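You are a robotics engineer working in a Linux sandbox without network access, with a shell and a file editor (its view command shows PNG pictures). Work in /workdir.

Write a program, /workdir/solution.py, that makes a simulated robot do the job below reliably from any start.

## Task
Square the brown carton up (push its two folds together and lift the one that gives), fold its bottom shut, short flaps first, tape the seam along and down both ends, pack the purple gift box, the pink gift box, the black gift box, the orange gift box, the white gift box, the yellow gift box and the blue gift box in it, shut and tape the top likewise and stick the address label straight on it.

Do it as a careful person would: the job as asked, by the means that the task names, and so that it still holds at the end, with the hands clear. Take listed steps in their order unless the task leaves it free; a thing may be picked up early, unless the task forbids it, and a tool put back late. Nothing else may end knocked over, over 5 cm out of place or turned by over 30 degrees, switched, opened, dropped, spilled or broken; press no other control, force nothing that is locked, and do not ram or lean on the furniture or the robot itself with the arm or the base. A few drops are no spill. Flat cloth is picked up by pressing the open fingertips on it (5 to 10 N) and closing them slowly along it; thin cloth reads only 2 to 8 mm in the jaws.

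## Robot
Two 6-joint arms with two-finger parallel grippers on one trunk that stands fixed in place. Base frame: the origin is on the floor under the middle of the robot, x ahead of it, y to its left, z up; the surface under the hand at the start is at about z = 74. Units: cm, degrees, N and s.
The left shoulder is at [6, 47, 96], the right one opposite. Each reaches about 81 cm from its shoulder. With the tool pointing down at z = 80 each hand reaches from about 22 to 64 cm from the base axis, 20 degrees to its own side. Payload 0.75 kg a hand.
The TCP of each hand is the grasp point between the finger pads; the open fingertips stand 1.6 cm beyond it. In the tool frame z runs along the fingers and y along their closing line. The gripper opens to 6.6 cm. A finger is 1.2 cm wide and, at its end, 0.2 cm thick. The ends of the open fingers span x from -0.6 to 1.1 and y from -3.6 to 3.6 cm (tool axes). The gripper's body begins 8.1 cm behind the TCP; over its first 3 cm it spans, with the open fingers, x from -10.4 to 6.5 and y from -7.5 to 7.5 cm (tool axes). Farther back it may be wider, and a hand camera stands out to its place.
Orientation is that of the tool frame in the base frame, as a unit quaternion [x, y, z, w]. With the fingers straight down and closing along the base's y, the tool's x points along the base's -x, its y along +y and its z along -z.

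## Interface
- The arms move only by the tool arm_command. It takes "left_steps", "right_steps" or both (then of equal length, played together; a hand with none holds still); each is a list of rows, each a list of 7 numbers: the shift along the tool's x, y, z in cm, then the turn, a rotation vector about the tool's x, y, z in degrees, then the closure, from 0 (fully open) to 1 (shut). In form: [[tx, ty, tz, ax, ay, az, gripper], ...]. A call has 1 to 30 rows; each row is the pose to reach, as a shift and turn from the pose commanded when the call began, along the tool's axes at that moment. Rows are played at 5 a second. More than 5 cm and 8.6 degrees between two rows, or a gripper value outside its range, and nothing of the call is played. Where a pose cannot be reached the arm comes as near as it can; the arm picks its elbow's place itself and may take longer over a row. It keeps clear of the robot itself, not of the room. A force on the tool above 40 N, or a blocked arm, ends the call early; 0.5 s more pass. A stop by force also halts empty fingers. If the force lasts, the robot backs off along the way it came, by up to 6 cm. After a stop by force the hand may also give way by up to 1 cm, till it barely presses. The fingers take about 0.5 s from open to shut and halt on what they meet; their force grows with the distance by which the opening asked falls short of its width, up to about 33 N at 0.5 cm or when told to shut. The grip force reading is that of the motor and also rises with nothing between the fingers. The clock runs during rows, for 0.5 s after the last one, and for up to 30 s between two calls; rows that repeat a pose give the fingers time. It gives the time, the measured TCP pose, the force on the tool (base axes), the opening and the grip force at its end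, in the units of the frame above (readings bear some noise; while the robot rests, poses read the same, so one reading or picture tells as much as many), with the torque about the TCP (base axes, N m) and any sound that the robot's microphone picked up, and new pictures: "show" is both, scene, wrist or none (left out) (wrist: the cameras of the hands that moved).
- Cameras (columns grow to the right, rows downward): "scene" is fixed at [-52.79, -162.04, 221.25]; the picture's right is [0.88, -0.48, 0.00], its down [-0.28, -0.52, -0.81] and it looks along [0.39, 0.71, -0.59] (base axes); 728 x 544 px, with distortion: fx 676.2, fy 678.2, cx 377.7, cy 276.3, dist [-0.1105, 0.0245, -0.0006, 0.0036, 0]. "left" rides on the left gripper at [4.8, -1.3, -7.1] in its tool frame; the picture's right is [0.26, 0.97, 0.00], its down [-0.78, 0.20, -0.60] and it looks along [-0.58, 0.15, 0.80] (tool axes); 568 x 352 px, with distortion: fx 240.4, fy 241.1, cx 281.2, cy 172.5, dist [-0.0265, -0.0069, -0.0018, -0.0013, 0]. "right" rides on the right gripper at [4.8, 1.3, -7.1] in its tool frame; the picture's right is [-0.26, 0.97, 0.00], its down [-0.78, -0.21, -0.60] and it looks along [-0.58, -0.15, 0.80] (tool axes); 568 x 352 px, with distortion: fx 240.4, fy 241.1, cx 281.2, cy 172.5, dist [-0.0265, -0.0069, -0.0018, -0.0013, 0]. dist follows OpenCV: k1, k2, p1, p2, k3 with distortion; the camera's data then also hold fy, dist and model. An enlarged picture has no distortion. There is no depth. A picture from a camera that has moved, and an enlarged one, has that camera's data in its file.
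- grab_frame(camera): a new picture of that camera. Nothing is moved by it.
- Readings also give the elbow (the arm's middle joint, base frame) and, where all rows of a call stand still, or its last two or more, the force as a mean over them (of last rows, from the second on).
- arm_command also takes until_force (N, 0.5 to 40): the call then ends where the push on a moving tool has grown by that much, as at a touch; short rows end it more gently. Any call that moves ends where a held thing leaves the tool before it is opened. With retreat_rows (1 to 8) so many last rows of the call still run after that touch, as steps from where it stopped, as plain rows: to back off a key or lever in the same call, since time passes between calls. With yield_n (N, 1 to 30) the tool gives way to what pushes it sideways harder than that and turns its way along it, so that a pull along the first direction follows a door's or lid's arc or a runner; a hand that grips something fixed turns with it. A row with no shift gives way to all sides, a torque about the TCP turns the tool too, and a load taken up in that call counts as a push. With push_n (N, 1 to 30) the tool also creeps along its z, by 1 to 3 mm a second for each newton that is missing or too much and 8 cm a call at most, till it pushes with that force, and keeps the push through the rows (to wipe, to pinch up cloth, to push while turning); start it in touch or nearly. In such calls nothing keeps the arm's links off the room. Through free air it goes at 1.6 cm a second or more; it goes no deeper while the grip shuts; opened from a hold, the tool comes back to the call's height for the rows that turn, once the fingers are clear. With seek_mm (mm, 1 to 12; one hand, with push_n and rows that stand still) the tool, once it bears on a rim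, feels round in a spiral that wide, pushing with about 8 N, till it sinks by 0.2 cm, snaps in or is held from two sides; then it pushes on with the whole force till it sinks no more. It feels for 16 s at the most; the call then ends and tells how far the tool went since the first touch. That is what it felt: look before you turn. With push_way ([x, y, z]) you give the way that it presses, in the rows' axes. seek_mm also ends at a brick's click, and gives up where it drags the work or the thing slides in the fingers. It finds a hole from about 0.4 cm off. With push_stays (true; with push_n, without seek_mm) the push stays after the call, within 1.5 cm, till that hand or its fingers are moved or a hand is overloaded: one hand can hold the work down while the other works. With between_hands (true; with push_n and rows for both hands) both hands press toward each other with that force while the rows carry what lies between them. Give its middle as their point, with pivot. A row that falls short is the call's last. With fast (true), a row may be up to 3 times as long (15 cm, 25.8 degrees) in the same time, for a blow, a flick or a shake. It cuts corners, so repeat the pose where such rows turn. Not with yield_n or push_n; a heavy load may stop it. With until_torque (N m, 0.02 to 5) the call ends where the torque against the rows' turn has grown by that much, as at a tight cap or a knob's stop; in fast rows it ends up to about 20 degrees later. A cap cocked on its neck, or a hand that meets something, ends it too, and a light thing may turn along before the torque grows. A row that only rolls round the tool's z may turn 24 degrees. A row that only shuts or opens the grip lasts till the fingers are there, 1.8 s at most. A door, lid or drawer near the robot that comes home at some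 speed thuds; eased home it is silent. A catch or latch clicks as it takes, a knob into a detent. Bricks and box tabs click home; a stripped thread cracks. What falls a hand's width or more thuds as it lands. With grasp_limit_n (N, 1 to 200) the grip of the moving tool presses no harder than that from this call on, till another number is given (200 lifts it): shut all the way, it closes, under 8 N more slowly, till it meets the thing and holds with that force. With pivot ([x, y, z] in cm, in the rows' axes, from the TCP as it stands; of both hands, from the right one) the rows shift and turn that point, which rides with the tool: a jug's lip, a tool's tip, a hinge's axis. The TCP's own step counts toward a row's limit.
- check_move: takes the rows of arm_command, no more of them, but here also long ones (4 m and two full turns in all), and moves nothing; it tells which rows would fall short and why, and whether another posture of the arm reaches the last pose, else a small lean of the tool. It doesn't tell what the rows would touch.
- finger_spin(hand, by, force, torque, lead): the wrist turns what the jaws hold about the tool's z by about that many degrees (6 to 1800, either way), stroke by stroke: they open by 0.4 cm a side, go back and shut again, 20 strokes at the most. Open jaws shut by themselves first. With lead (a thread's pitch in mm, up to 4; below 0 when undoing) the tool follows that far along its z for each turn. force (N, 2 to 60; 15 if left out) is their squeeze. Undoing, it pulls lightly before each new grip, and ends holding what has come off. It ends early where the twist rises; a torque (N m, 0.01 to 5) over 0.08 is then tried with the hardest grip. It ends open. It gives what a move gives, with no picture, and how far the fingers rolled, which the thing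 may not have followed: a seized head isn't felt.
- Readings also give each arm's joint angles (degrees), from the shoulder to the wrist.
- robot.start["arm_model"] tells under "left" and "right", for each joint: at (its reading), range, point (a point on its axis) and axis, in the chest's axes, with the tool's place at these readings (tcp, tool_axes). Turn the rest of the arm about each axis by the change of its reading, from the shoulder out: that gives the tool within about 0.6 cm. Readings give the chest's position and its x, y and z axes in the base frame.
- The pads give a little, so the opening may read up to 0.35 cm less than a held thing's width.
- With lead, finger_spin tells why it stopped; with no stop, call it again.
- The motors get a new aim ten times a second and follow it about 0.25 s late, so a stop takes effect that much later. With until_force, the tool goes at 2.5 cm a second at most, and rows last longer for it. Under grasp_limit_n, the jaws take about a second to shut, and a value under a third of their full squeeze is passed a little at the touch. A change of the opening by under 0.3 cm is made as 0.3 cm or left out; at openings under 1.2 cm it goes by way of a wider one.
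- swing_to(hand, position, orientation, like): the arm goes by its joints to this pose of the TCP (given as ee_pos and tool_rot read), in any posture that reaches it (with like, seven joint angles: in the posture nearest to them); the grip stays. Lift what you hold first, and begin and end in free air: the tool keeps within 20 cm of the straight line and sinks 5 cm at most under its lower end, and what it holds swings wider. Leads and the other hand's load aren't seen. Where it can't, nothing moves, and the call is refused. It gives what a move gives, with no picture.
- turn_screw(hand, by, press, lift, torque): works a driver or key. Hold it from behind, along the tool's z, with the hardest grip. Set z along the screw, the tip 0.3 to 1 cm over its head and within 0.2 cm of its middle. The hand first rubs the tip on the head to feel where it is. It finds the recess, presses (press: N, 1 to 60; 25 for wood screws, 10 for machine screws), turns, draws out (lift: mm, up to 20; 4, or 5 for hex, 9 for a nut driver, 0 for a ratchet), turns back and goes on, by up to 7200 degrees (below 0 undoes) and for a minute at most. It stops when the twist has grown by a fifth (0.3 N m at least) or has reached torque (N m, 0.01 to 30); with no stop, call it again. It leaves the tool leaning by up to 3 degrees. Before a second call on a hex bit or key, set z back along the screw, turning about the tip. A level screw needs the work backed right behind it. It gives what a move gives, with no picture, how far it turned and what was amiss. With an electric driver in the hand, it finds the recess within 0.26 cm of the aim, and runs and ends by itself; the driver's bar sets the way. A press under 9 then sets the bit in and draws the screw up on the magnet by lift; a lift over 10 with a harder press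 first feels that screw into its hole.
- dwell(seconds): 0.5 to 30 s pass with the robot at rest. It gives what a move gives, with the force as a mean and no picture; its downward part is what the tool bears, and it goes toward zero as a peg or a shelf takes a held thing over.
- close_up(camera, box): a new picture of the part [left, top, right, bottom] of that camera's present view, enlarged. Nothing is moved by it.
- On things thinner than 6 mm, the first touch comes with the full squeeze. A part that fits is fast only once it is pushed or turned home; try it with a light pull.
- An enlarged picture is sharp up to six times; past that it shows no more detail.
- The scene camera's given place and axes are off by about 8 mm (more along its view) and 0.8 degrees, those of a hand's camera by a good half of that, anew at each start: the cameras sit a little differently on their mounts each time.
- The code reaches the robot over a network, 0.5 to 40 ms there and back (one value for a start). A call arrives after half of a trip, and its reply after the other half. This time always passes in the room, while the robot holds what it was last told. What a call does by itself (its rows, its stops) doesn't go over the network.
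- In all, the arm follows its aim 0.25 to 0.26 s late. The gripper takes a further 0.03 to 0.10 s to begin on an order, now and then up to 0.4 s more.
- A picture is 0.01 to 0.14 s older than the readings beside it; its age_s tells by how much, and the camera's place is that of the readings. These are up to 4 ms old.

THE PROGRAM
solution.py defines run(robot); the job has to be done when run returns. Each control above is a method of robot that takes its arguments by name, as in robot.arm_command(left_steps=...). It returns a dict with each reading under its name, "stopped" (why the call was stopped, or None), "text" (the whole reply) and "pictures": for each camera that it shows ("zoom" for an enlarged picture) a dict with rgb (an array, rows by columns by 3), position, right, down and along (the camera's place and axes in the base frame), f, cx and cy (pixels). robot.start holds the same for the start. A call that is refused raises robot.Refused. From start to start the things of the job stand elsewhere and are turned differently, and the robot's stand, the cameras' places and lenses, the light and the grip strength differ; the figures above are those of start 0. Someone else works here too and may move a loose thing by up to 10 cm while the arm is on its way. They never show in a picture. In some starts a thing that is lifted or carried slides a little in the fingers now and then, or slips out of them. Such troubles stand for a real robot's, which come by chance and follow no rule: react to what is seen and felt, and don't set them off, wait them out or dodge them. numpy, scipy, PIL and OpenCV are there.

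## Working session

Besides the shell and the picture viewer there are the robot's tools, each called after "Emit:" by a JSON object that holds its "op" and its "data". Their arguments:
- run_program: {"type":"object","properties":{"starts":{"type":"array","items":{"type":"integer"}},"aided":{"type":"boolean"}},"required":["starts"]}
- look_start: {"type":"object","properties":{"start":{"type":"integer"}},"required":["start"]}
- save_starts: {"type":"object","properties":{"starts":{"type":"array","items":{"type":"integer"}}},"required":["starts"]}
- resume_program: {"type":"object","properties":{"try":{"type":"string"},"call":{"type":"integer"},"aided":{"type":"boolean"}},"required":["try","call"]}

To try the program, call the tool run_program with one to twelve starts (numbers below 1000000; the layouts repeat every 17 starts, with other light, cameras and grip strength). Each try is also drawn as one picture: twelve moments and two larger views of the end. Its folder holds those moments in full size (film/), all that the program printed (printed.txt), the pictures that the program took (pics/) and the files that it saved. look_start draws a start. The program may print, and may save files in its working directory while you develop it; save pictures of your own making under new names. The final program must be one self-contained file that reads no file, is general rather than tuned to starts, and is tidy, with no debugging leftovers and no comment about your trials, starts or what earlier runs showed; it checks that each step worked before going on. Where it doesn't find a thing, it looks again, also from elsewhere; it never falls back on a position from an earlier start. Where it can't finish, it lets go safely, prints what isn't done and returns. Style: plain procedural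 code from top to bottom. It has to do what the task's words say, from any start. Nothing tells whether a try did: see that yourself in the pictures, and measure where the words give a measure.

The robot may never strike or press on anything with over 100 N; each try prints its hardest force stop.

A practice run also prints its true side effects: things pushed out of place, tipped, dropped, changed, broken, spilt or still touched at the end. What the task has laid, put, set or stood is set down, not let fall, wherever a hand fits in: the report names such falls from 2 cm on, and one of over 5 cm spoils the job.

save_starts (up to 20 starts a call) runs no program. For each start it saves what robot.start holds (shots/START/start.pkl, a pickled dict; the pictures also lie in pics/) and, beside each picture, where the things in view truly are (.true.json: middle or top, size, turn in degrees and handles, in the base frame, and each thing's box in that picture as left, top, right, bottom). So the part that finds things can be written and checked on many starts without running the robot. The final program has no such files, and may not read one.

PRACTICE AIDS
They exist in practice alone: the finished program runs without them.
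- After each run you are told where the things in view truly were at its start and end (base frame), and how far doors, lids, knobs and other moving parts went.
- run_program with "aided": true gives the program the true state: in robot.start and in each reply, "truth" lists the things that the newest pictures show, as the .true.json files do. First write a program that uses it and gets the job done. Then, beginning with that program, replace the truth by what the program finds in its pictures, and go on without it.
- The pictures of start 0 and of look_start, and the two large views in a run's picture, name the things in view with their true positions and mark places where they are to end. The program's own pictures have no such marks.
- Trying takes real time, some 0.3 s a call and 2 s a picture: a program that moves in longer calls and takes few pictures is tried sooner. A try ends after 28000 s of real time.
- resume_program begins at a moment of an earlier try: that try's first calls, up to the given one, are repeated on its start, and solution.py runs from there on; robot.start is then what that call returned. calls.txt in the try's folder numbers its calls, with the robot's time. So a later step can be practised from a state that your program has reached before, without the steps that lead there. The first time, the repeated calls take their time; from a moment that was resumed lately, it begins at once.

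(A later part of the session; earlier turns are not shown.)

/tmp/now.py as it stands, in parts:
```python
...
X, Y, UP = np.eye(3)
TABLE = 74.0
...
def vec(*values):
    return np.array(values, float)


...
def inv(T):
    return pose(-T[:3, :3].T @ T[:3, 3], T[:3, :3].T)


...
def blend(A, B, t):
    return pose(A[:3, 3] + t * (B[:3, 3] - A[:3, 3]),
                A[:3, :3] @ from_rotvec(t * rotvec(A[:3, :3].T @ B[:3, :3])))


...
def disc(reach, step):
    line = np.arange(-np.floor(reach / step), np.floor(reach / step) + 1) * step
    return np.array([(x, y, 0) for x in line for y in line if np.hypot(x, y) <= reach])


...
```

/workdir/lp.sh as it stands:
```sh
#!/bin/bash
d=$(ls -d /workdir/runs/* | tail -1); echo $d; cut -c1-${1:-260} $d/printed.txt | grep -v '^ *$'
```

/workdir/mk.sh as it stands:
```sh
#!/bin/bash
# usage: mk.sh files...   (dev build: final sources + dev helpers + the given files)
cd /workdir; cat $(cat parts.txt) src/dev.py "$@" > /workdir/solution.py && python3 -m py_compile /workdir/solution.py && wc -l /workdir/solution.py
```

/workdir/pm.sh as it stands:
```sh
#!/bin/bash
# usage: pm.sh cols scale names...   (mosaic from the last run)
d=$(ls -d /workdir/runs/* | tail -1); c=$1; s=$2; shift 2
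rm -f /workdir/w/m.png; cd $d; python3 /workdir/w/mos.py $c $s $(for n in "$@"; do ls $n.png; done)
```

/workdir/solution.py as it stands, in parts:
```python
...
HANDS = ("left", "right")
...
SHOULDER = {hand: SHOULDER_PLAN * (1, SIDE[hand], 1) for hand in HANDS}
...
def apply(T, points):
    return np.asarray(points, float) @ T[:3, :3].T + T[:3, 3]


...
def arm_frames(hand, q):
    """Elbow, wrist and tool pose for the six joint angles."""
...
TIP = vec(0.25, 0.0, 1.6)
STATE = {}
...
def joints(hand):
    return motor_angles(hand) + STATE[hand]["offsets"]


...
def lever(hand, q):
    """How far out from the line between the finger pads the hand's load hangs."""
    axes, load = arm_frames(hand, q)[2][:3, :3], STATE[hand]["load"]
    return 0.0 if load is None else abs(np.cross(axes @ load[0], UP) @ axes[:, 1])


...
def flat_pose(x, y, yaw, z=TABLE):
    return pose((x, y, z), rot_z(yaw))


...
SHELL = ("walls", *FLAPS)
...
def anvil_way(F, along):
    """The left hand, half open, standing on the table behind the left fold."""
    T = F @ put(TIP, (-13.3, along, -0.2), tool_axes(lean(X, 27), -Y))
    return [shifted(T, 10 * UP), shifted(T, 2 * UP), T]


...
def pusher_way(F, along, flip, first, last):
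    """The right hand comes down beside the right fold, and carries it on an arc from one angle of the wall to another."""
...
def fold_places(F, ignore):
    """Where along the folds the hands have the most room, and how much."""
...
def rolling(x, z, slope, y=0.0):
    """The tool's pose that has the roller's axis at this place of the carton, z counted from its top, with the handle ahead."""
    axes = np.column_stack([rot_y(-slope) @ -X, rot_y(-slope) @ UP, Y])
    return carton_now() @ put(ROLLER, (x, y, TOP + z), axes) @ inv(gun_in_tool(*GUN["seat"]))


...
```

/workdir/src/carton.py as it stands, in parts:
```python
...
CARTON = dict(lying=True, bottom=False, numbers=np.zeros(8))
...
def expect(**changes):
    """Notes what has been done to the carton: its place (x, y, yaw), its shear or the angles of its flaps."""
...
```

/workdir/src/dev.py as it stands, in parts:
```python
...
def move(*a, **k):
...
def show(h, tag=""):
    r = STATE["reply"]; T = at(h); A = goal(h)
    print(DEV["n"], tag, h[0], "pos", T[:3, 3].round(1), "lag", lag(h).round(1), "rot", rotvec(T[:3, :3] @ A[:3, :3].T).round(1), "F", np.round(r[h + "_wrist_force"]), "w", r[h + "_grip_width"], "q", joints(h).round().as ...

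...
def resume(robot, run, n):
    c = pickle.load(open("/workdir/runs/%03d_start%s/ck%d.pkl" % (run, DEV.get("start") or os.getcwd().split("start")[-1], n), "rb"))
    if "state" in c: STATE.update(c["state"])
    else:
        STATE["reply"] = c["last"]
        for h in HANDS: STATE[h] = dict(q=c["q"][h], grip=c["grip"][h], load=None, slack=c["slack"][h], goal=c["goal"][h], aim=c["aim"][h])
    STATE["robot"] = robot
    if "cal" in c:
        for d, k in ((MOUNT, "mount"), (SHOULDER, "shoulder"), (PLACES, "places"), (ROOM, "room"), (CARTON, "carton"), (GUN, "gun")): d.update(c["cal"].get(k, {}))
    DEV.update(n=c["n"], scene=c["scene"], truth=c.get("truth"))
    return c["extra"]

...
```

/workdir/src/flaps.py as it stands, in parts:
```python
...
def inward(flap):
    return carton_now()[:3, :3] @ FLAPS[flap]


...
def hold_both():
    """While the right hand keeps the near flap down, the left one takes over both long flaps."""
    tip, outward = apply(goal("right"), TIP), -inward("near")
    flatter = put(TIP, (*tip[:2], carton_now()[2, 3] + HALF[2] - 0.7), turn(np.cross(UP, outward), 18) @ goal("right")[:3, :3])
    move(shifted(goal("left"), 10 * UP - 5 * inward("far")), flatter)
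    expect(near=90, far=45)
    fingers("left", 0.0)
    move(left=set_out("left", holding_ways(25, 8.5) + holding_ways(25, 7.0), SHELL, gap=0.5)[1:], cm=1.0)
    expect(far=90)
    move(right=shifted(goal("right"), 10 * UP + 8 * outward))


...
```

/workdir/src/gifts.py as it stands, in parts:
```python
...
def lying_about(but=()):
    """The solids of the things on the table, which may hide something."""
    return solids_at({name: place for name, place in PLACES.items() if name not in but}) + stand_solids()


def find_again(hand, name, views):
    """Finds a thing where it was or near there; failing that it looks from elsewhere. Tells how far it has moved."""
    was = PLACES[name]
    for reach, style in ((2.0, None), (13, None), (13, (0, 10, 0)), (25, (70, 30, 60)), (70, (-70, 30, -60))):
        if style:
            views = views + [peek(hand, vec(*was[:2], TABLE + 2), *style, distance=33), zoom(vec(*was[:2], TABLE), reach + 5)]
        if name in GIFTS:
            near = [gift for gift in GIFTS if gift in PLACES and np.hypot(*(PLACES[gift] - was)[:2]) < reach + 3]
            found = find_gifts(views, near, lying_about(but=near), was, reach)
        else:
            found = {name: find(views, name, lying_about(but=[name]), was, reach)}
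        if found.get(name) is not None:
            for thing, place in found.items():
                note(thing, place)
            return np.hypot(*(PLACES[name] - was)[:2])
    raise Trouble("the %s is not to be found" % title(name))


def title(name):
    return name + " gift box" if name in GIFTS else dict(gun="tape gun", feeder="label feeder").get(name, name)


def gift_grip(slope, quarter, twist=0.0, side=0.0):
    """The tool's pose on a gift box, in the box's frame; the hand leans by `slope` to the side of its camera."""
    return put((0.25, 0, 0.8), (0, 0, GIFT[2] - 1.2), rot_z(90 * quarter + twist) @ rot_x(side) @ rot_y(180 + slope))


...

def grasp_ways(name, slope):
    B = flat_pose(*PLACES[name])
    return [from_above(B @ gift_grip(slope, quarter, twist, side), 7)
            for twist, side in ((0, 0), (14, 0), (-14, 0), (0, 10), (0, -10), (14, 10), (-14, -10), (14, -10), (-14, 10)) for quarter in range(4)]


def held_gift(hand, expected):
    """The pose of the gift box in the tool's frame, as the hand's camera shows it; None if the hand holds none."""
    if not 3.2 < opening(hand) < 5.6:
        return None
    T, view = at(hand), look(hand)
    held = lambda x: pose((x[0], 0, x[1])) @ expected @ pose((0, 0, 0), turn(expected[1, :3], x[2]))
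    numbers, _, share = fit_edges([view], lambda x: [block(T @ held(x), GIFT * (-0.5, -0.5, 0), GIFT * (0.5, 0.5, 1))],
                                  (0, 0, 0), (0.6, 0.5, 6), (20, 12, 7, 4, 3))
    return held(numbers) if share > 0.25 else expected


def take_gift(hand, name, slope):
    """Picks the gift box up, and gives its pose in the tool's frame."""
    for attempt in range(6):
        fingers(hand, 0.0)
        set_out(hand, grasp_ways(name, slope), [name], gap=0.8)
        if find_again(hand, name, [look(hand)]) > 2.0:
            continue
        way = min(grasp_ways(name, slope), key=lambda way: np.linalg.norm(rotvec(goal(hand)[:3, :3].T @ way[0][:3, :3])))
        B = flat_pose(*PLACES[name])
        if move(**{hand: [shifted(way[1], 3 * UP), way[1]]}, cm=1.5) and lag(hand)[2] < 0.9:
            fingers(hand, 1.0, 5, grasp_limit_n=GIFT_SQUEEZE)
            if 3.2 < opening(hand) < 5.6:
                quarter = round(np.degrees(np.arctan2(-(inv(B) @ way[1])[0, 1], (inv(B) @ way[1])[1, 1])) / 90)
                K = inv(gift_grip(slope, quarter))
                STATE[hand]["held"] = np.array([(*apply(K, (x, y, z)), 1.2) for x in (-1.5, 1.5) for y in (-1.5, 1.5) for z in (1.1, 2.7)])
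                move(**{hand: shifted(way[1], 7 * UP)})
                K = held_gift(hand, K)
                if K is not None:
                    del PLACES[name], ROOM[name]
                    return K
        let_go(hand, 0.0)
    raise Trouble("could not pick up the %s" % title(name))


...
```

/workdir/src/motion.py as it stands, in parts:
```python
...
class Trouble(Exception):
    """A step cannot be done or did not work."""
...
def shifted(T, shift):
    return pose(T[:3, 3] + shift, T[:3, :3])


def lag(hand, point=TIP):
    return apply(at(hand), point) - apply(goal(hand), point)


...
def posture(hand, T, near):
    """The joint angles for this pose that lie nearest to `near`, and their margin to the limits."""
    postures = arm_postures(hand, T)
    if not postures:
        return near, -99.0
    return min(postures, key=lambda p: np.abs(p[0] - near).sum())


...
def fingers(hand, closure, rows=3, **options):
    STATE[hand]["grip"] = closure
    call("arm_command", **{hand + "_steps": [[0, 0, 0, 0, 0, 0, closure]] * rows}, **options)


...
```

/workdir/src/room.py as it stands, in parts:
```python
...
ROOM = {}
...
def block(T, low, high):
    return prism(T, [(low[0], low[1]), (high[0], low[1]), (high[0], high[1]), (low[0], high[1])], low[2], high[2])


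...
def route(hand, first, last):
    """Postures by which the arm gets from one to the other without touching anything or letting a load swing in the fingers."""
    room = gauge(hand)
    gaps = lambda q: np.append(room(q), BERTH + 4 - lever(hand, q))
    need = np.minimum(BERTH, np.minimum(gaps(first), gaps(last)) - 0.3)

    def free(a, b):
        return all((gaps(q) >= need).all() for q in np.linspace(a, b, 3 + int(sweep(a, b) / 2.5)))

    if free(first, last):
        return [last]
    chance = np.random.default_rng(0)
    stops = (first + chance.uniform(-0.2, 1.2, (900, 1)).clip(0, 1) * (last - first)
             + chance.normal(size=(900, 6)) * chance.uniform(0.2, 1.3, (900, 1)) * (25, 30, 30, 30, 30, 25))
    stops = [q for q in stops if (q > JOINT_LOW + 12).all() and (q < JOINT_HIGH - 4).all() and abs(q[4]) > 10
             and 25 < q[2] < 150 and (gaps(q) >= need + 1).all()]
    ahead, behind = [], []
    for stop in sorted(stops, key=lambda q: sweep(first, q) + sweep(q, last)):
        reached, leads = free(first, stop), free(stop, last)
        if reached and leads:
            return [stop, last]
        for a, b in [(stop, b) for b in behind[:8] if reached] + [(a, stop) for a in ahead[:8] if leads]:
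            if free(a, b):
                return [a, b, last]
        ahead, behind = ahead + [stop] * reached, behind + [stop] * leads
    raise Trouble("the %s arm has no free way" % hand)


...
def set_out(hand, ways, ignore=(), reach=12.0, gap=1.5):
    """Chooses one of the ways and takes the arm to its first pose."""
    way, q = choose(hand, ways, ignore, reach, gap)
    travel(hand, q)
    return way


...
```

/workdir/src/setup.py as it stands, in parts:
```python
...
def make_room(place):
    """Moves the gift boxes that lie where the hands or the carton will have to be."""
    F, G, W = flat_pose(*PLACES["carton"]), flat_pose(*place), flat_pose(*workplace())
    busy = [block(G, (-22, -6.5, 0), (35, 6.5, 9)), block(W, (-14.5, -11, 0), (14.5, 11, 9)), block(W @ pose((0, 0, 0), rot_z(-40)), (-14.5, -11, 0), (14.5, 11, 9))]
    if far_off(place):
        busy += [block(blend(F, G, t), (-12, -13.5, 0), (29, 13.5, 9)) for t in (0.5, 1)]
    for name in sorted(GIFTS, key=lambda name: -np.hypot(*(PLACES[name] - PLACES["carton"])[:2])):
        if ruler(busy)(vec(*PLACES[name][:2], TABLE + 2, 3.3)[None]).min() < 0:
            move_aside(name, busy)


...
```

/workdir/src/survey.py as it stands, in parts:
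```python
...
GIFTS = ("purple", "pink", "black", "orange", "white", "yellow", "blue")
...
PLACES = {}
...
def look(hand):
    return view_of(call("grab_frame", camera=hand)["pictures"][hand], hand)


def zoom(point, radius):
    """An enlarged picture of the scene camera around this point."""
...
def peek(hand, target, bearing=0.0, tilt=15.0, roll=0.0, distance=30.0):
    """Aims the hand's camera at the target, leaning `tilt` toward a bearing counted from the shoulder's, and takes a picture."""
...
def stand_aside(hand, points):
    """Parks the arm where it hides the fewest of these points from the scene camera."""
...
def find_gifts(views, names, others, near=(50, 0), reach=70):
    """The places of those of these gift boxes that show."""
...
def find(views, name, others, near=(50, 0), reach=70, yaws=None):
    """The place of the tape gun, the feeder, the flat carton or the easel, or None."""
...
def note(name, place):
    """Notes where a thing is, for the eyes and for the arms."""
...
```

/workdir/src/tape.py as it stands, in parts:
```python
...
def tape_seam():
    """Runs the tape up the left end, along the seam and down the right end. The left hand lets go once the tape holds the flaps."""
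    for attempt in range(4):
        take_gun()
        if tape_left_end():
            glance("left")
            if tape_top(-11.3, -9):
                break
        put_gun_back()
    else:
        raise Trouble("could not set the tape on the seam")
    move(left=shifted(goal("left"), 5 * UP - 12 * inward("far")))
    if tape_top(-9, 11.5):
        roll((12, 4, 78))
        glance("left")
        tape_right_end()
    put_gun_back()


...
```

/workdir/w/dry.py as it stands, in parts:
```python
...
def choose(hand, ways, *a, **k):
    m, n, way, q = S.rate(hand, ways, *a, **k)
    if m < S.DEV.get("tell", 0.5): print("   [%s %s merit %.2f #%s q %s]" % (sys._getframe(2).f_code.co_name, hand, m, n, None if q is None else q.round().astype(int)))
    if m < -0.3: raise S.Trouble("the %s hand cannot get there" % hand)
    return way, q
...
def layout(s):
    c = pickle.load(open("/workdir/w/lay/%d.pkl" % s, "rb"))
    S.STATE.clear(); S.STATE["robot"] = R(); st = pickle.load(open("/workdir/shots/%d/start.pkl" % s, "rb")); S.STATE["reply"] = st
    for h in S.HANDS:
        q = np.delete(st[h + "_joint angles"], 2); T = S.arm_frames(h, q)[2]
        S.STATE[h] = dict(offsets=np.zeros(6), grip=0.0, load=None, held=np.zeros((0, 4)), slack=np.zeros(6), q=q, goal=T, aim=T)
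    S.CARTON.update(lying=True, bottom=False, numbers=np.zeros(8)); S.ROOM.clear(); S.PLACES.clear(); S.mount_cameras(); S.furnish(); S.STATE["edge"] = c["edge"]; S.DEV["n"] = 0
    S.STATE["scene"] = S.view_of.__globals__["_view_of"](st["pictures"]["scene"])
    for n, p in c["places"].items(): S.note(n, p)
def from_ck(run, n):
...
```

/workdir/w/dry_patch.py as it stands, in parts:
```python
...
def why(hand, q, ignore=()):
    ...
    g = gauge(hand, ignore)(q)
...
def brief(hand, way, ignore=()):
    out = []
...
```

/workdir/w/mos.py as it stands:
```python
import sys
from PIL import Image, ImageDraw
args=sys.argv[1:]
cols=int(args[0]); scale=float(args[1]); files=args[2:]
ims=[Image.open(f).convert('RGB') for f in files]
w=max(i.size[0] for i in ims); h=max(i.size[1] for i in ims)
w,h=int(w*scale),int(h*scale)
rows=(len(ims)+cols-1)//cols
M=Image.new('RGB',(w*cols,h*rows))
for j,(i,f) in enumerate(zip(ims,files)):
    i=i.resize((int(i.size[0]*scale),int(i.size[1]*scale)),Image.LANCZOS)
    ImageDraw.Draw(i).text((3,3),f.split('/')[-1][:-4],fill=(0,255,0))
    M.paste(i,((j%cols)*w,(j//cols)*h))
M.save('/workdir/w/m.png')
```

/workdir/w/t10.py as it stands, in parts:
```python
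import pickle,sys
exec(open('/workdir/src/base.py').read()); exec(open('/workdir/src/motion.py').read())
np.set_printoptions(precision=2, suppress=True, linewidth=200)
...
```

```bash
cd /workdir; python3 w/mos.py 3 0.55 runs/097_start5/l2{78,81,84,87}.png runs/097_start5/z28{2,5}.png; sed -n '1,175p' src/survey.py | grep -v '^$'
```

```text
# ---------------------------------------------------------------- looking and finding
GIFTS = ("purple", "pink", "black", "orange", "white", "yellow", "blue")
MODELS = dict({name: gift_solids for name in GIFTS}, carton=flat_solids, gun=lying_gun_solids, feeder=feeder_solids, easel=easel_solids)
PLACES = {}
GREY = vec(-0.18, 0.28)
TINTS = dict(purple=(0.19, 0.86, -0.3), pink=(0.18, 0.42, 0.2), black=(-0.15, 0.27, -1.0), orange=(0.42, -0.55, -0.25),
             white=(-0.19, 0.3, 0.4), yellow=(-0.13, -0.6, 0.2), blue=(-0.4, 0.8, -0.1))
OUTLINES = dict(gun=(5.0, range(-180, 180, 4), 1.0), feeder=(7.4, range(-180, 180, 4), 0.95), carton=(1.1, range(-130, -49, 2), 0.7))
RIG_SPREAD = vec(0.8, 0.8, 1.5, 0.9, 0.9, 0.9, *[0.4, 0.4, 0.6, 2.0, 2.0, 2.2, 0.6, 0.4, 0.3, 0.4, 0.4, 0.7, 0.6, 0.6, 0.6] * 2)
CELL = 0.25
PLAN = np.stack(np.meshgrid(np.arange(16, 84, CELL), np.arange(-66, 60, CELL), [0.0], indexing="ij"), -1)[:, :, 0]
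def look(hand):
    return view_of(call("grab_frame", camera=hand)["pictures"][hand], hand)
def zoom(point, radius):
    """An enlarged picture of the scene camera around this point."""
    whole = dict(STATE["scene"], eye=eye_of(STATE["scene"]))
    size = vec(*whole["rgb"].shape[1::-1])
    half = np.minimum(size / size[1] * radius * scale_at(whole, point), size / 2 - 1)
    middle = np.clip(project(whole, point)[0], half, size - 1 - half)
    box = np.round([middle - half, middle + half]).astype(int).ravel().tolist()
    return view_of(call("close_up", camera="scene", box=box)["pictures"]["zoom"])
def peek(hand, target, bearing=0.0, tilt=15.0, roll=0.0, distance=30.0):
    """Aims the hand's camera at the target, leaning `tilt` toward a bearing counted from the shoulder's, and takes a picture."""
    outward = bearing_of(target - SHOULDER[hand])
    ways = []
    for share, more, further in [(s, m, f) for s, m in ((1, 0), (0.6, 0), (0.6, 15), (0.3, 30), (0, 45)) for f in (0, -5, 6)]:
        along = unit(lean(heading(outward + bearing * SIDE[hand]), tilt * share) + heading(outward) * np.tan(np.radians(more)))
        point = MOUNT[hand][:3, 3] + unit((-0.25, 0, 1)) * (distance + further)
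        ways.append([put(point, target, facing(hand, target, along, roll * SIDE[hand]))])
    set_out(hand, ways, reach=8.0, gap=BERTH)
    return look(hand)
def stand_aside(hand, points):
    """Parks the arm where it hides the fewest of these points from the scene camera."""
    eye, gaps = eye_of(STATE["scene"])[:3, 3], gauge(hand)
    lines = (points - eye) / np.linalg.norm(points - eye, axis=1)[:, None]
    def cost(q):
        balls = arm_balls(hand, q)
        centres = balls[:, :3] - eye
        covered = ((centres ** 2).sum(1) - (lines @ centres.T) ** 2 < balls[:, 3] ** 2).any(1)
        return covered.mean() + sweep(joints(hand), q) / 2000
    parks = [vec(waist, shoulder, pitch - shoulder, 0, 175 - pitch, 0) for waist in (-30, -10, 10, 35)
             for shoulder in (-50, -25, 0) for pitch in (60, 80, 100)]
    travel(hand, min((q for q in parks if gaps(q).min() > BERTH), key=cost, default=joints(hand)))
def landmarks(view):
    """The lines of sight, in the camera's frame, of small features in the picture, and a code for each."""
    grey = cv2.createCLAHE(2.0, (4, 4)).apply(cv2.cvtColor(view["rgb"], cv2.COLOR_RGB2GRAY))
    free = cv2.resize(cv2.erode((view["arms"] > 900).astype(np.uint8), None), grey.shape[::-1], interpolation=cv2.INTER_NEAREST)
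    points, codes = cv2.SIFT_create(900, contrastThreshold=0.02, enable_precise_upscale=True).detectAndCompute(grey, free)
    return rays(dict(view, eye=np.eye(4)), [point.pt for point in points]), np.sqrt(codes / codes.sum(1)[:, None])
def crossings(views, pairs, lines):
    """For pairs of lines of sight: by how many pixels they miss each other, how far out, and where."""
    eyes, focals = (np.array(values)[pairs] for values in zip(*[(view["eye"], min(view["focal"][0], 600)) for view in views]))
    ways, base = np.einsum("nkij,nkj->nki", eyes[..., :3, :3], lines), eyes[:, 1, :3, 3] - eyes[:, 0, :3, 3]
    across = np.cross(ways[:, 0], ways[:, 1])
    sines = np.linalg.norm(across, axis=1) + 1e-9
    ranges = np.einsum("nki,ni->nk", np.cross(base[:, None], ways[:, ::-1]), across) / sines[:, None] ** 2
    gaps = (base * across).sum(1) / sines / (np.linalg.norm(ranges / focals, axis=1) + 1e-9)
    return gaps, ranges, eyes[:, 0, :3, 3] + ranges[:, :1] * ways[:, 0]
def pair_up(views):
    """The features that two views share: the numbers of the views, and the two lines of sight."""
    marks, found = [landmarks(view) for view in views], []
    for i, (lines, codes) in enumerate(marks):
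        for j, (other_lines, other_codes) in enumerate(marks[:i] if views[i]["hand"] else []):
            unlike = 1 - codes @ other_codes.T
            best, least = unlike.argmin(1), np.partition(unlike, 1, axis=1)
            sure = (least[:, 0] < 0.64 * least[:, 1]) & (unlike.argmin(0)[best] == np.arange(len(codes)))
            found += [(i, j, *lines[k], *other_lines[best[k]]) for k in np.flatnonzero(sure)]
    pairs, lines = np.array(found)[:, :2].astype(int), np.array(found)[:, 2:].reshape(-1, 2, 3)
    gaps, ranges, points = crossings(views, pairs, lines)
    keep = (np.abs(gaps) < 40) & (ranges > 8).all(1) & (np.abs(points - (55, -10, 88)) < (50, 100, 35)).all(1)
    return pairs[keep], lines[keep]
def rig(views, errors):
    """Puts these errors of the scene camera, the arms and their cameras into force."""
    mount_cameras()
    MOUNT["scene"] = STATE["scene"]["given"] @ nudge(errors[:6]) @ inv(STATE["scene"]["given"])
    for hand, numbers in zip(HANDS, errors[6:36].reshape(2, 15)):
        STATE[hand]["offsets"], MOUNT[hand] = numbers[:6], MOUNT[hand] @ nudge(numbers[9:])
        SHOULDER[hand] = SHOULDER_PLAN * (1, SIDE[hand], 1) + numbers[6:9]
    for view in views:
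        view["eye"] = eye_of(view)
def plan_edges(views, height, others, cells):
    """The edges that the views agree on at this height over the table, on a part of the plan."""
    points, sums, weights = PLAN[cells] + (TABLE + height) * UP, 0.0, 3.0
    for view in views:
        pixels, seen = sight(view, points.reshape(-1, 3))
        coarse = points[::3, ::3]
        behind = hidden(coarse.reshape(-1, 3), view["eye"][:3, 3], others, skin=-0.3).reshape(coarse.shape[:2])
        seen = seen.reshape(points.shape[:2]) & ~behind.repeat(3, 0).repeat(3, 1)[:len(points), :points.shape[1]]
        offsets = view["eye"][:3, 3] - points
        sharpness = np.minimum(view["focal"][0] * offsets[..., 2] / (offsets ** 2).sum(2), 5).astype(np.float32)
        weight = cv2.erode(seen.astype(np.uint8), np.ones((7, 7))) * sharpness ** 2
        sums = sums + edge_maps(sample(view["tone"], pixels.reshape(points.shape[:2] + (2,))), 1) * weight
        weights = weights + weight
    return sums / weights / 255
def spot(views, model, height, yaws, others, near=(50, 0), reach=70, count=1):
    """The likeliest places of a thing, by the outline of its top faces at about this height; each with its score."""
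    rims = [(a, b) for solid in model(0, 0, 0) for a, b in zip(solid.reshape(-1, 3), np.roll(solid, -1, 1).reshape(-1, 3))
            if abs(a[2] - TABLE - height) + abs(b[2] - TABLE - height) < 1.6]
    marks = np.array([(a + (b - a) * (k + 0.5) / n, b - a) for a, b in rims for n in [int(np.ceil(np.linalg.norm(b - a) / 0.9))] for k in range(n)])
    rim = int(np.linalg.norm(marks[:, 0, :2], axis=1).max() / CELL) + 2
    middle = (np.asarray(near[:2]) - PLAN[0, 0, :2]) / CELL
    cells = tuple(slice(max(0, int(m - reach / CELL) - rim), int(m + reach / CELL) + rim) for m in middle)
    maps = np.pad(plan_edges(views, height, others, cells), ((0, 0), (rim, rim), (rim, rim)))
    rows, columns = PLAN[cells].shape[:2]
    best, headings = np.zeros((rows, columns)), np.zeros((rows, columns))
    for yaw in yaws:
        points, along = (marks @ rot_z(yaw).T).transpose(1, 0, 2)
        scores = sum(maps[sector, i:i + rows, j:j + columns]
                     for sector, (i, j, _) in zip(sectors_of(along[:, 1::-1]), np.round(points / CELL).astype(int) + rim)) / len(marks)
        best, headings = np.maximum(best, scores), np.where(scores > best, yaw, headings)
    best[np.linalg.norm(PLAN[cells][..., :2] - near[:2], axis=2) > reach] = 0
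    found = []
    for _ in range(count):
        cell = np.unravel_index(best.argmax(), best.shape)
        found.append((vec(*PLAN[cells][cell][:2], headings[cell]), best[cell]))
        best[np.linalg.norm(PLAN[cells] - PLAN[cells][cell], axis=2) < 4] = 0
    return found
def seeing(views, place, others=()):
    """The views that show this place best."""
    point = vec(*place[:2], TABLE + 3.9)
    views = [view for view in views if sight(view, point)[1][0] and not hidden(point[None], view["eye"][:3, 3], others)[0]]
    return sorted(views, key=lambda view: -scale_at(view, point) * unit(view["eye"][:3, 3] - point)[2])[:6]
def tints_at(view, points):
    """Redness, blueness and lightness at those of these points that show, and whether each is free of glare."""
    pixels, seen = sight(view, points)
    colours = view["tone"][pixels[seen, 1].round().astype(int), pixels[seen, 0].round().astype(int)] ** 2
    logs = np.log(colours + 4)
    return np.column_stack([logs[:, 0] - logs[:, 1], logs[:, 2] - logs[:, 1], logs.mean(1)]), colours.max(1, initial=0) < 250
def is_brown(tints):
    return (tints[:, 0] > 0.03) & (tints[:, 1] < -0.12)
def gift_tint(views, place, others):
    """The tint of a gift box, set against the table's."""
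    T, found, weights = flat_pose(*place), [], []
    skin = [rot_z(90 * k) @ point for k in range(4) for point in ((1.8, 1.8, 3.8), (1.9, 0, 3.8), (2.5, -1.3, 2.4), (2.5, 1.3, 2.4))]
    for view in views:
        points = apply(T, skin)
        tints, fair = tints_at(view, points[~hidden(points, view["eye"][:3, 3], gift_solids(*place) + list(others))])
        table = tints_at(view, PLAN[30:200:8, 56:-56:8].reshape(-1, 3) + TABLE * UP)[0]
        brown = table[is_brown(table)]
        found.append(tints - (np.median(brown, 0) if len(brown) > 10 else vec(0.2, -0.35, 5.0)))
        weights.append(0.15 + fair)
    return np.average(np.vstack(found), 0, np.concatenate(weights))
```

View /workdir/w/m.png

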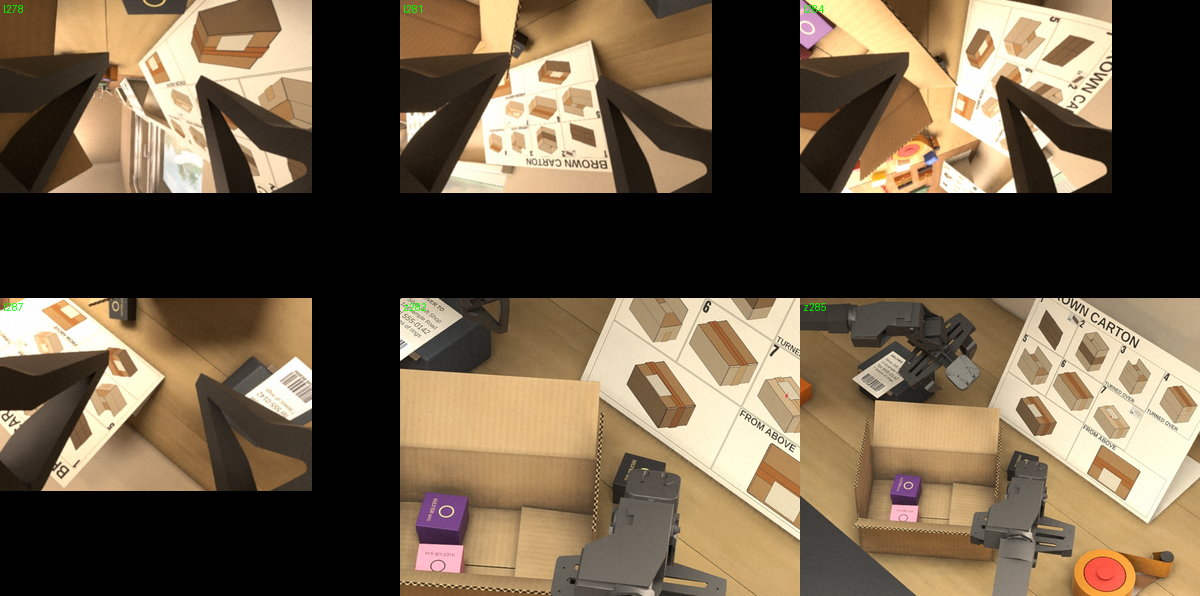

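```bash
cd /workdir; sed -n '176,215p' src/survey.py | grep -v '^$'; cat > /tmp/c.py <<'E'
from_ck(97, 412)
q0=joints("right"); print(q0.round(), lever("right",q0), why("right",q0))
way,q=choose("right",[[rolling(-17.5, -1, 88), rolling(-9.3, -4.8, 88), rolling(-9, 0, 78), rolling(12, 0, 78)]], (*SHELL, "left")); print(q.round(), lever("right",q), why("right",q), joints("left").round())
E
cat > /tmp/d.py <<'E'
from_ck(97, 57); print({k:v.round(1) for k,v in PLACES.items() if k in ("carton","gun","easel")}, STATE["edge"], SHOULDER, STATE["left"]["offsets"])
F=flat_pose(*PLACES["carton"]); ig=("carton","table"); m,al=fold_places(F,(*ig,*HANDS)); print(m,al)
print(brief("left",anvil_way(F,np.clip(al,-3,3)),(*ig,"right")), [brief("right",pusher_way(F,al,f,2,100),(*ig,"left")) for f in (1,-1)], apply(anvil_way(F,np.clip(al,-3,3))[-1],TIP))
E
./mk.sh >/dev/null; OMP_NUM_THREADS=1 python3 w/dry.py 'exec(open("/tmp/c.py").read())' 7;  OMP_NUM_THREADS=1 python3 w/dry.py 'exec(open("/tmp/d.py").read())' 11; python3 - <<'E'
import pickle,sys,glob; sys.path.insert(0,'/workdir')
from solution import *
for h,q,aim,now,slack,F,M,n,load in pickle.load(open('runs/097_start11/log.pkl','rb')):
    if 60<n<93 and (h=="left" or n<75): print(n,h, apply(arm_frames(h,q)[2],TIP).round(1), apply(arm_frames(h,now)[2],TIP).round(1), np.round(F), q.round())
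E
```

```text
def unlikeness(tint, colour):
    """How far a tint is from the colour, which may show paler or deeper."""
    hue, light = np.array(TINTS[colour][:2]) - GREY, TINTS[colour][2]
    depth = np.clip((tint[:2] - GREY) @ hue / (hue @ hue), 0.6, 1.6)
    off = (tint[:2] - GREY - depth * hue) / (0.07 + 0.1 * depth * np.linalg.norm(hue))
    return np.sqrt(off @ off + ((tint[2] - light) / 0.35) ** 2)
def find_gifts(views, names, others, near=(50, 0), reach=70):
    """The places of those of these gift boxes that show."""
    boxes = []
    for rough, score in spot(views, gift_solids, GIFT[2], range(0, 90, 6), others, near, reach, len(names) + 5):
        best = seeing(views, rough, others)
        if best and score > 0.25:
            place, _, share = fit_edges(best, lambda x: gift_solids(*x), rough, (1, 1, 10), (4, 3, 2), others=others)
            boxes.append((place, score + share, gift_tint(best, place, others)))
    merits = np.array([[score - 0.12 * unlikeness(tint, name) for _, score, tint in boxes] + [0.8] * len(names) for name in names])
    return {names[i]: boxes[k][0] for i, k in zip(*linear_sum_assignment(merits, maximize=True)) if k < len(boxes)}
def find(views, name, others, near=(50, 0), reach=70, yaws=None):
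    """The place of the tape gun, the feeder, the flat carton or the easel, or None."""
    height, turns, least = OUTLINES[name]
    found = []
    for rough, score in spot(views, MODELS[name], height, yaws or turns, others, near, reach, 3):
        place, _, share = fit_edges(views, lambda x: MODELS[name](*x), rough, (1, 1, 5), (4, 3, 2), others=others)
        found.append((score + share, place, score))
    merit, place, _ = max(found, key=lambda item: item[0])
    return place if merit > least else None
def find_things(views):
    """Notes the places of the things that show, the large ones first, since they hide the others."""
    rough = search(views, easel_solids, varied(vec(68, -4, 0), 2, range(-24, 25, 4)), 16, 1.5)[0]
    rough = search(views, easel_solids, varied(rough, 2, range(-3, 4)), 2, 0.5)[0]
    PLACES.clear()
    PLACES["easel"] = fit_edges(views, lambda x: easel_solids(*x), rough, (1, 1, 3))[0]
    for name in ("feeder", "gun", "carton"):
start 7 [ 11.  -6. 121.  42.  24. -53.] 0.013584374360917716 [('table', 1.5), ('arm', 7.5), ('walls', 10.1)]
[ 83.  28.  65. -42.  52.  61.] 0.590278908320613 [('walls', 2.4), ('far', 2.5), ('lefthand', 2.5)] [46. 51. 65. 56. 49. 90.]
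ok 412 calls 0s
start 11 {'easel': array([66.6,  4.7,  4.9]), 'gun': array([ 38.9, -32.2,   7.8]), 'carton': array([ 36.6,  11.2, -67.8])} 17.5 {'left': array([ 6.04, 47.09, 96.01]), 'right': array([  5.89, -47.11,  96.12])} [ 0.44  0.21 -0.31  0.45 -0.87  3.21]
0.48090783050902025 0
(18, ('pink', 0.7), '4/5') [(8, ('gun', 5.8), '3/30'), (20, ('gun', 6.1), '3/30')] [31.52 23.51 73.8 ]
ok 57 calls 0s
66 right [ 46.9 -13.8  74.8] [ 46.9 -13.8  74.7] [-2. -1. -2.] [34. 48. 74. 14. 57.  4.]
67 right [44.7 -8.3 74.9] [ 46.9 -11.1  74.6] [ -2. -22.   5.] [40. 51. 68. 13. 58. 12.]
70 right [45.9  2.5 93.1] [46.5  2.  93.5] [ 1. -5.  4.] [41. 47. 46. 34. 69. 16.]
71 right [45.8  2.8 92.1] [47.1  1.8 92.8] [  4. -10.   9.] [41. 48. 47. 35. 68. 15.]
72 right [45.6  3.  91.1] [47.6  1.6 92.3] [  7. -11.  10.] [41. 48. 48. 35. 66. 15.]
73 right [45.5  3.3 90.1] [48.1  1.3 91.5] [  8. -15.  12.] [42. 49. 49. 35. 65. 14.]
76 left [29.1 29.1 90.3] [29.  29.2 90.2] [-1. -1. -4.] [ 24. -18. 142.  30.  39. 114.]
```

```bash
cd /workdir; python3 - <<'E'
p='src/room.py'; s=open(p).read()
s=s.replace("BERTH + 4 - lever(hand, q)","BERTH + 5 - lever(hand, q)")
s=s.replace('''    stops = (first + chance.uniform(-0.2, 1.2, (900, 1)).clip(0, 1) * (last - first)
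             + chance.normal(size=(900, 6)) * chance.uniform(0.2, 1.3, (900, 1)) * (25, 30, 30, 30, 30, 25))
''','''    stops, ends = [], [arm_frames(hand, q)[2] for q in (first, last)]
    for t, wide in zip(chance.uniform(-0.2, 1.2, 700).clip(0, 1), chance.uniform(0.2, 1.3, 700)):
        between, T = first + t * (last - first), shifted(blend(*ends, t), wide * (12 * UP + 10 * chance.normal(size=3)))
        stops += [between + wide * chance.normal(size=6) * (25, 30, 30, 30, 30, 25), posture(hand, T, between)[0]]
''')
open(p,'w').write(s)

p='src/gifts.py'; s=open(p).read()
a=s.index("def find_again("); b=s.index("def title(")
s=s[:a]+'''def look_around(hand, point, reach, style):
    """Further views of a place: by this hand, and by the scene camera with the arms out of its way, as far as they are free."""
    views = [peek(hand, point, *style, distance=33)]
    for arm in HANDS:
        if reach > 15 and not STATE[arm]["busy"]:
            views.append(peek(arm, point, -style[0], 20, distance=40))
            stand_aside(arm, point + disc(12, 6))
    return views + [zoom(point, reach + 5)]


def find_again(hand, name, views):
    """Finds a thing where it was or near there; failing that it looks from elsewhere. Tells how far it has moved."""
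    was, carton = PLACES[name], sum((ROOM.get(part, []) for part in SHELL), [])
    for reach, style in ((2.0, None), (13, None), (13, (0, 10, 0)), (16, (70, 30, 60)), (70, (-70, 30, -60))):
        if style:
            views = views + look_around(hand, vec(*was[:2], TABLE + 2), reach, style)
        if name in GIFTS:
            near = [gift for gift in GIFTS if gift in PLACES and np.hypot(*(PLACES[gift] - was)[:2]) < reach + 3]
            found = find_gifts(views, near, lying_about(but=near) + carton, was, reach)
        else:
            found = {name: find(views, name, lying_about(but=[name]) + carton, was, reach)}
        if found.get(name) is not None:
            for thing, place in found.items():
                note(thing, place)
            return np.hypot(*(PLACES[name] - was)[:2])
    raise Trouble("the %s is not to be found" % title(name))


'''+s[b:]
a=s.index("def grasp_ways("); b=s.index("def held_gift(")
s=s[:a]+'''def grasp_ways(name, slope):
    """The ways to a gift box, along the fingers, and up with it."""
    grips = [flat_pose(*PLACES[name]) @ gift_grip(slope, quarter, twist, side) for twist, side in
             ((0, 0), (14, 0), (-14, 0), (0, 10), (0, -10), (14, 10), (-14, -10), (14, -10), (-14, 10)) for quarter in range(4)]
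    return [[shifted(T, UP - 6 * T[:3, 2]), shifted(T, 0.5 * UP - 2.5 * T[:3, 2]), T, shifted(T, 7 * UP)] for T in grips]


'''+s[b:]
s=s.replace('''        if move(**{hand: [shifted(way[1], 3 * UP), way[1]]}, cm=1.5) and lag(hand)[2] < 0.9:''','''        if move(**{hand: way[:3]}, cm=1.5) and lag(hand)[2] < 0.9:''')
s=s.replace('''(inv(B) @ way[1])[0, 1], (inv(B) @ way[1])[1, 1]''','''(inv(B) @ way[2])[0, 1], (inv(B) @ way[2])[1, 1]''')
s=s.replace('''move(**{hand: shifted(way[1], 7 * UP)})''','''move(**{hand: way[3]})''')
open(p,'w').write(s)
p='src/motion.py'; s=open(p).read()
s=s.replace("grip=0.0, load=None,","grip=0.0, busy=False, load=None,")
open(p,'w').write(s)
p='src/flaps.py'; s=open(p).read()
s=s.replace('''    expect(far=90)
''','''    expect(far=90)
    STATE["left"]["busy"] = True
''')
open(p,'w').write(s)
p='src/tape.py'; s=open(p).read()
s=s.replace('''12 * inward("far")))
''','''12 * inward("far")))
    STATE["left"]["busy"] = False
''')
open(p,'w').write(s)
p='src/setup.py'; s=open(p).read()
s=s.replace('''    for name in sorted(GIFTS, key=lambda name: -np.hypot(*(PLACES[name] - PLACES["carton"])[:2])):''','''    busy.append(block(np.eye(4), (40, -20, TABLE), (80, 16, TABLE + 9)))
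    for name in sorted(GIFTS, key=lambda name: -np.hypot(*(PLACES[name] - PLACES["carton"])[:2])):''').replace('''"""Moves the gift boxes that lie where the hands or the carton will have to be."""''','''"""Moves the gift boxes that lie where the hands or the carton will have to be, or that the carton would hide."""''')
open(p,'w').write(s)
p='src/dev.py'; s=open(p).read()
s=s.replace('''    STATE["robot"] = robot
    if "cal"''','''    STATE["robot"] = robot
    for h in HANDS: STATE[h].setdefault("busy", False)
    if "cal"''')
open(p,'w').write(s)
p='w/dry.py'; s=open(p).read()
s=s.replace("grip=0.0, load=None","grip=0.0, busy=False, load=None")
open(p,'w').write(s)
E
cat > w/e57.py <<'E'

def trial(robot):
    resume(robot, 97, 57)
    expect(place=PLACES.pop("carton"), shear=88.0); del ROOM["carton"]
    F, ignore = flat_pose(*CARTON["numbers"][:3]), (*SHELL, "table")
    def tell():
        zoom(apply(F, (3, 0, 8)), 30); show("left"); show("right")
    fingers("left", 0.5); fingers("right", 0.0); along = 0
    left = set_out("left", [anvil_way(F, np.clip(along, -3, 3))], (*ignore, "right"), gap=1.0)
    right = set_out("right", [pusher_way(F, along, flip, 2, 100) for flip in (1, -1)], (*ignore, "left"), gap=1.0)
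    move(left[1], right[1]); tell(); look("left"); move(shifted(left[2], 0.8 * UP), cm=0.7); tell(); move(left[2], shifted(right[2], -1.2 * UP), cm=0.7); tell()
    error = lag("right")[2] - 0.5; right = [shifted(T, error * UP) for T in right]
    move(right=right[2], cm=0.5); move(right=right[3], cm=0.7); tell()
    for k in range(4, 27, 8): move(right=right[k:k + 8]); tell()
E
./mk.sh w/e57.py
```

```text
2261 /workdir/solution.py
```

Emit:
{"op": "resume_program", "data": {"try": "097_start11", "call": 57}}

```text
start 11: the program ran to its end; ended at 129 s after 23 calls; force stops 1, the hardest at 40 N; side effects: order carton left is still touched; order carton right is still touched; picture: runs/099_start11/film.png
truly, at the start (base frame, cm): purple gift box middle [38.9, 48.1, 75.9], turned -180.0 degrees; brown carton inside top [30.8, 10.0, 82.8], turned -68.0 degrees; pink gift box middle [26.5, 36.0, 75.9], turned -167.0 degrees; black gift box middle [54.3, 16.5, 75.9], turned 94.0 degrees; orange gift box middle [37.5, 36.9, 75.9], turned -27.0 degrees; white gift box middle [36.2, -45.2, 75.9], turned -84.0 degrees; yellow gift box middle [72.6, -36.1, 75.9], turned 73.0 degrees; blue gift box middle [65.0, -26.1, 75.9], turned -179.0 degrees; address label middle [50.6, 34.7, 81.5], turned -83.0 degrees; brown carton left top flap middle [42.1, 18.2, 74.9], turned to 0.0 degrees (shut 90.0, open 0.0); brown carton back bottom flap middle [32.5, -7.6, 75.2], turned to 0.0 degrees (shut 90.0, open 0.0); brown carton left wall middle [33.7, 14.9, 74.9], turned to 2.0 degrees (shut 90.0, open 0.0); label feeder middle [53.2, 35.0, 77.7], turned -83.0 degrees; brown carton right bottom flap middle [34.2, -10.8, 74.5], turned to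 -0.0 degrees (shut 90.0, open 0.0); brown carton front top flap middle [43.7, 15.1, 74.2], turned to 0.0 degrees (shut 90.0, open 0.0); brown carton back wall middle [41.2, -4.2, 75.2], turned to 178.0 degrees (shut 90.0, open 0.0)
truly, at the end (base frame, cm): brown carton middle [36.3, 14.9, 81.3], turned -61.0 degrees; purple gift box middle [38.9, 48.1, 75.9], turned -180.0 degrees; brown carton inside top [29.9, 17.2, 88.2], turned -61.0 degrees; pink gift box middle [26.5, 36.0, 75.9], turned -167.0 degrees; black gift box middle [54.3, 16.5, 75.9], turned 94.0 degrees; orange gift box middle [37.5, 36.9, 75.9], turned -27.0 degrees; white gift box middle [36.2, -45.2, 75.9], turned -84.0 degrees; yellow gift box middle [72.6, -36.1, 75.9], turned 73.0 degrees; blue gift box middle [65.0, -26.1, 75.9], turned -179.0 degrees; address label middle [50.6, 34.7, 81.5], turned -83.0 degrees; brown carton right wall middle [44.1, 0.6, 93.7], turned to 2.1 degrees (shut 90.0, open 0.0); brown carton back wall middle [42.5, 3.4, 92.2], turned to 177.9 degrees (shut 90.0, open 0.0); brown carton right top flap middle [52.0, 4.9, 93.7], turned to -0.0 degrees (shut 90.0, open 0.0); brown carton back top flap middle [50.8, 7.9, 92.2], turned to 0.0 degrees (shut 90.0, open 0.0); brown carton left wall middle [34.7, 17.7, 79.7], turned to 2.1 degrees (shut 90.0, open 0.0); brown carton back bottom flap middle [34.3, -1.1, 92.2], turned to 0.0 degrees (shut 90.0, open 0.0)
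truly, parts that move: brown carton left top flap turns from 90 (shut) to 0 (open) degrees: 0 at the start, 0 to 0 on the way, 0 at the end; brown carton back bottom flap turns from 90 (shut) to 0 (open) degrees: 0 at the start, 0 to 0 on the way, 0 at the end; brown carton left wall turns from 90 (shut) to 0 (open) degrees: 2 at the start, 2 to 2.1 on the way, 2.1 at the end; brown carton right bottom flap turns from 90 (shut) to 0 (open) degrees: -0 at the start, -0.1 to -0 on the way, -0.1 at the end; brown carton front top flap turns from 90 (shut) to 0 (open) degrees: 0 at the start, 0 to 0 on the way, 0 at the end; brown carton back wall turns from 90 (shut) to 0 (open) degrees: 178 at the start, 177.9 to 178 on the way, 177.9 at the end; brown carton right wall turns from 90 (shut) to 0 (open) degrees: 2 at the start, 2 to 2.1 on the way, 2.1 at the end; brown carton front bottom flap turns from 90 (shut) to 0 (open) degrees: 0 at the start, 0 to 0 on the way, 0 at the end
```

```bash
cd /workdir; ./lp.sh 130 | head -12;  ./pm.sh 3 0.5 $(ls runs/099_start11/[zl]*.png | xargs -n1 basename | sed 's/.png//' | head -6)
```

```text
/workdir/runs/099_start11
63  l pos [31.  24.4 77.2] lag [-0.2  0.   0.1] rot [ 0.2  0.1 -0.3] F [0. 2. 1.] w 3.3 q [ 34  17 141  92  15  56]
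63  r pos [ 47.2 -14.2  79. ] lag [-0.  -0.   0.1] rot [-0.  -0.   0.4] F [2. 1. 2.] w 6.57 q [34 45 74 14 59  5]
66  l pos [31.  24.5 75.8] lag [-0.2  0.1 -0.1] rot [ 0.1 -0.3 -0.4] F [-2.  0.  2.] w 3.3 q [ 34  21 141 105  15  42]
66  r pos [ 47.2 -14.3  78.9] lag [ 0.  -0.1 -0.1] rot [-0.  -0.1  0.3] F [1. 1. 3.] w 6.57 q [34 45 74 14 59  5]
stopped: stopped in row 5 (left hand): the force on the tool passed its limit at 40 N (the readings are from after the stop); the 
70  l pos [31.  24.4 75.6] lag [ 0.1 -0.   0. ] rot [-0.1 -0.2  0. ] F [ 1. -0.  0.] w 3.3 q [ 33  21 141 107  16  39]
70  r pos [ 47.1 -14.2  76.3] lag [-0. -0. -0.] rot [-0.   0.1  0. ] F [-3. -1. -0.] w 6.57 q [34 48 74 14 57  5]
73  l pos [31.1 24.6 75.6] lag [ 0.1  0.2 -0. ] rot [-0.2  0.3  1.2] F [-3.  7.  7.] w 3.3 q [ 33  21 141 108  16  40]
73  r pos [ 47.2 -11.4  76.4] lag [ 2.3 -2.9 -0.2] rot [-1.6 -1.2 -0.4] F [ -1. -22.   4.] w 6.59 q [37 51 68 11 59 10]
75  l pos [31.1 24.7 75.5] lag [ 0.1  0.2 -0. ] rot [-0.2  0.5  1.7] F [-4.  8.  9.] w 3.3 q [ 33  21 141 108  16  41]
75  r pos [ 47.2 -10.3  85.7] lag [ 3.2 -3.7  0. ] rot [-2.9 -2.7 -1.6] F [  8. -22.   2.] w 6.61 q [37 43 65 14 68 12]
```

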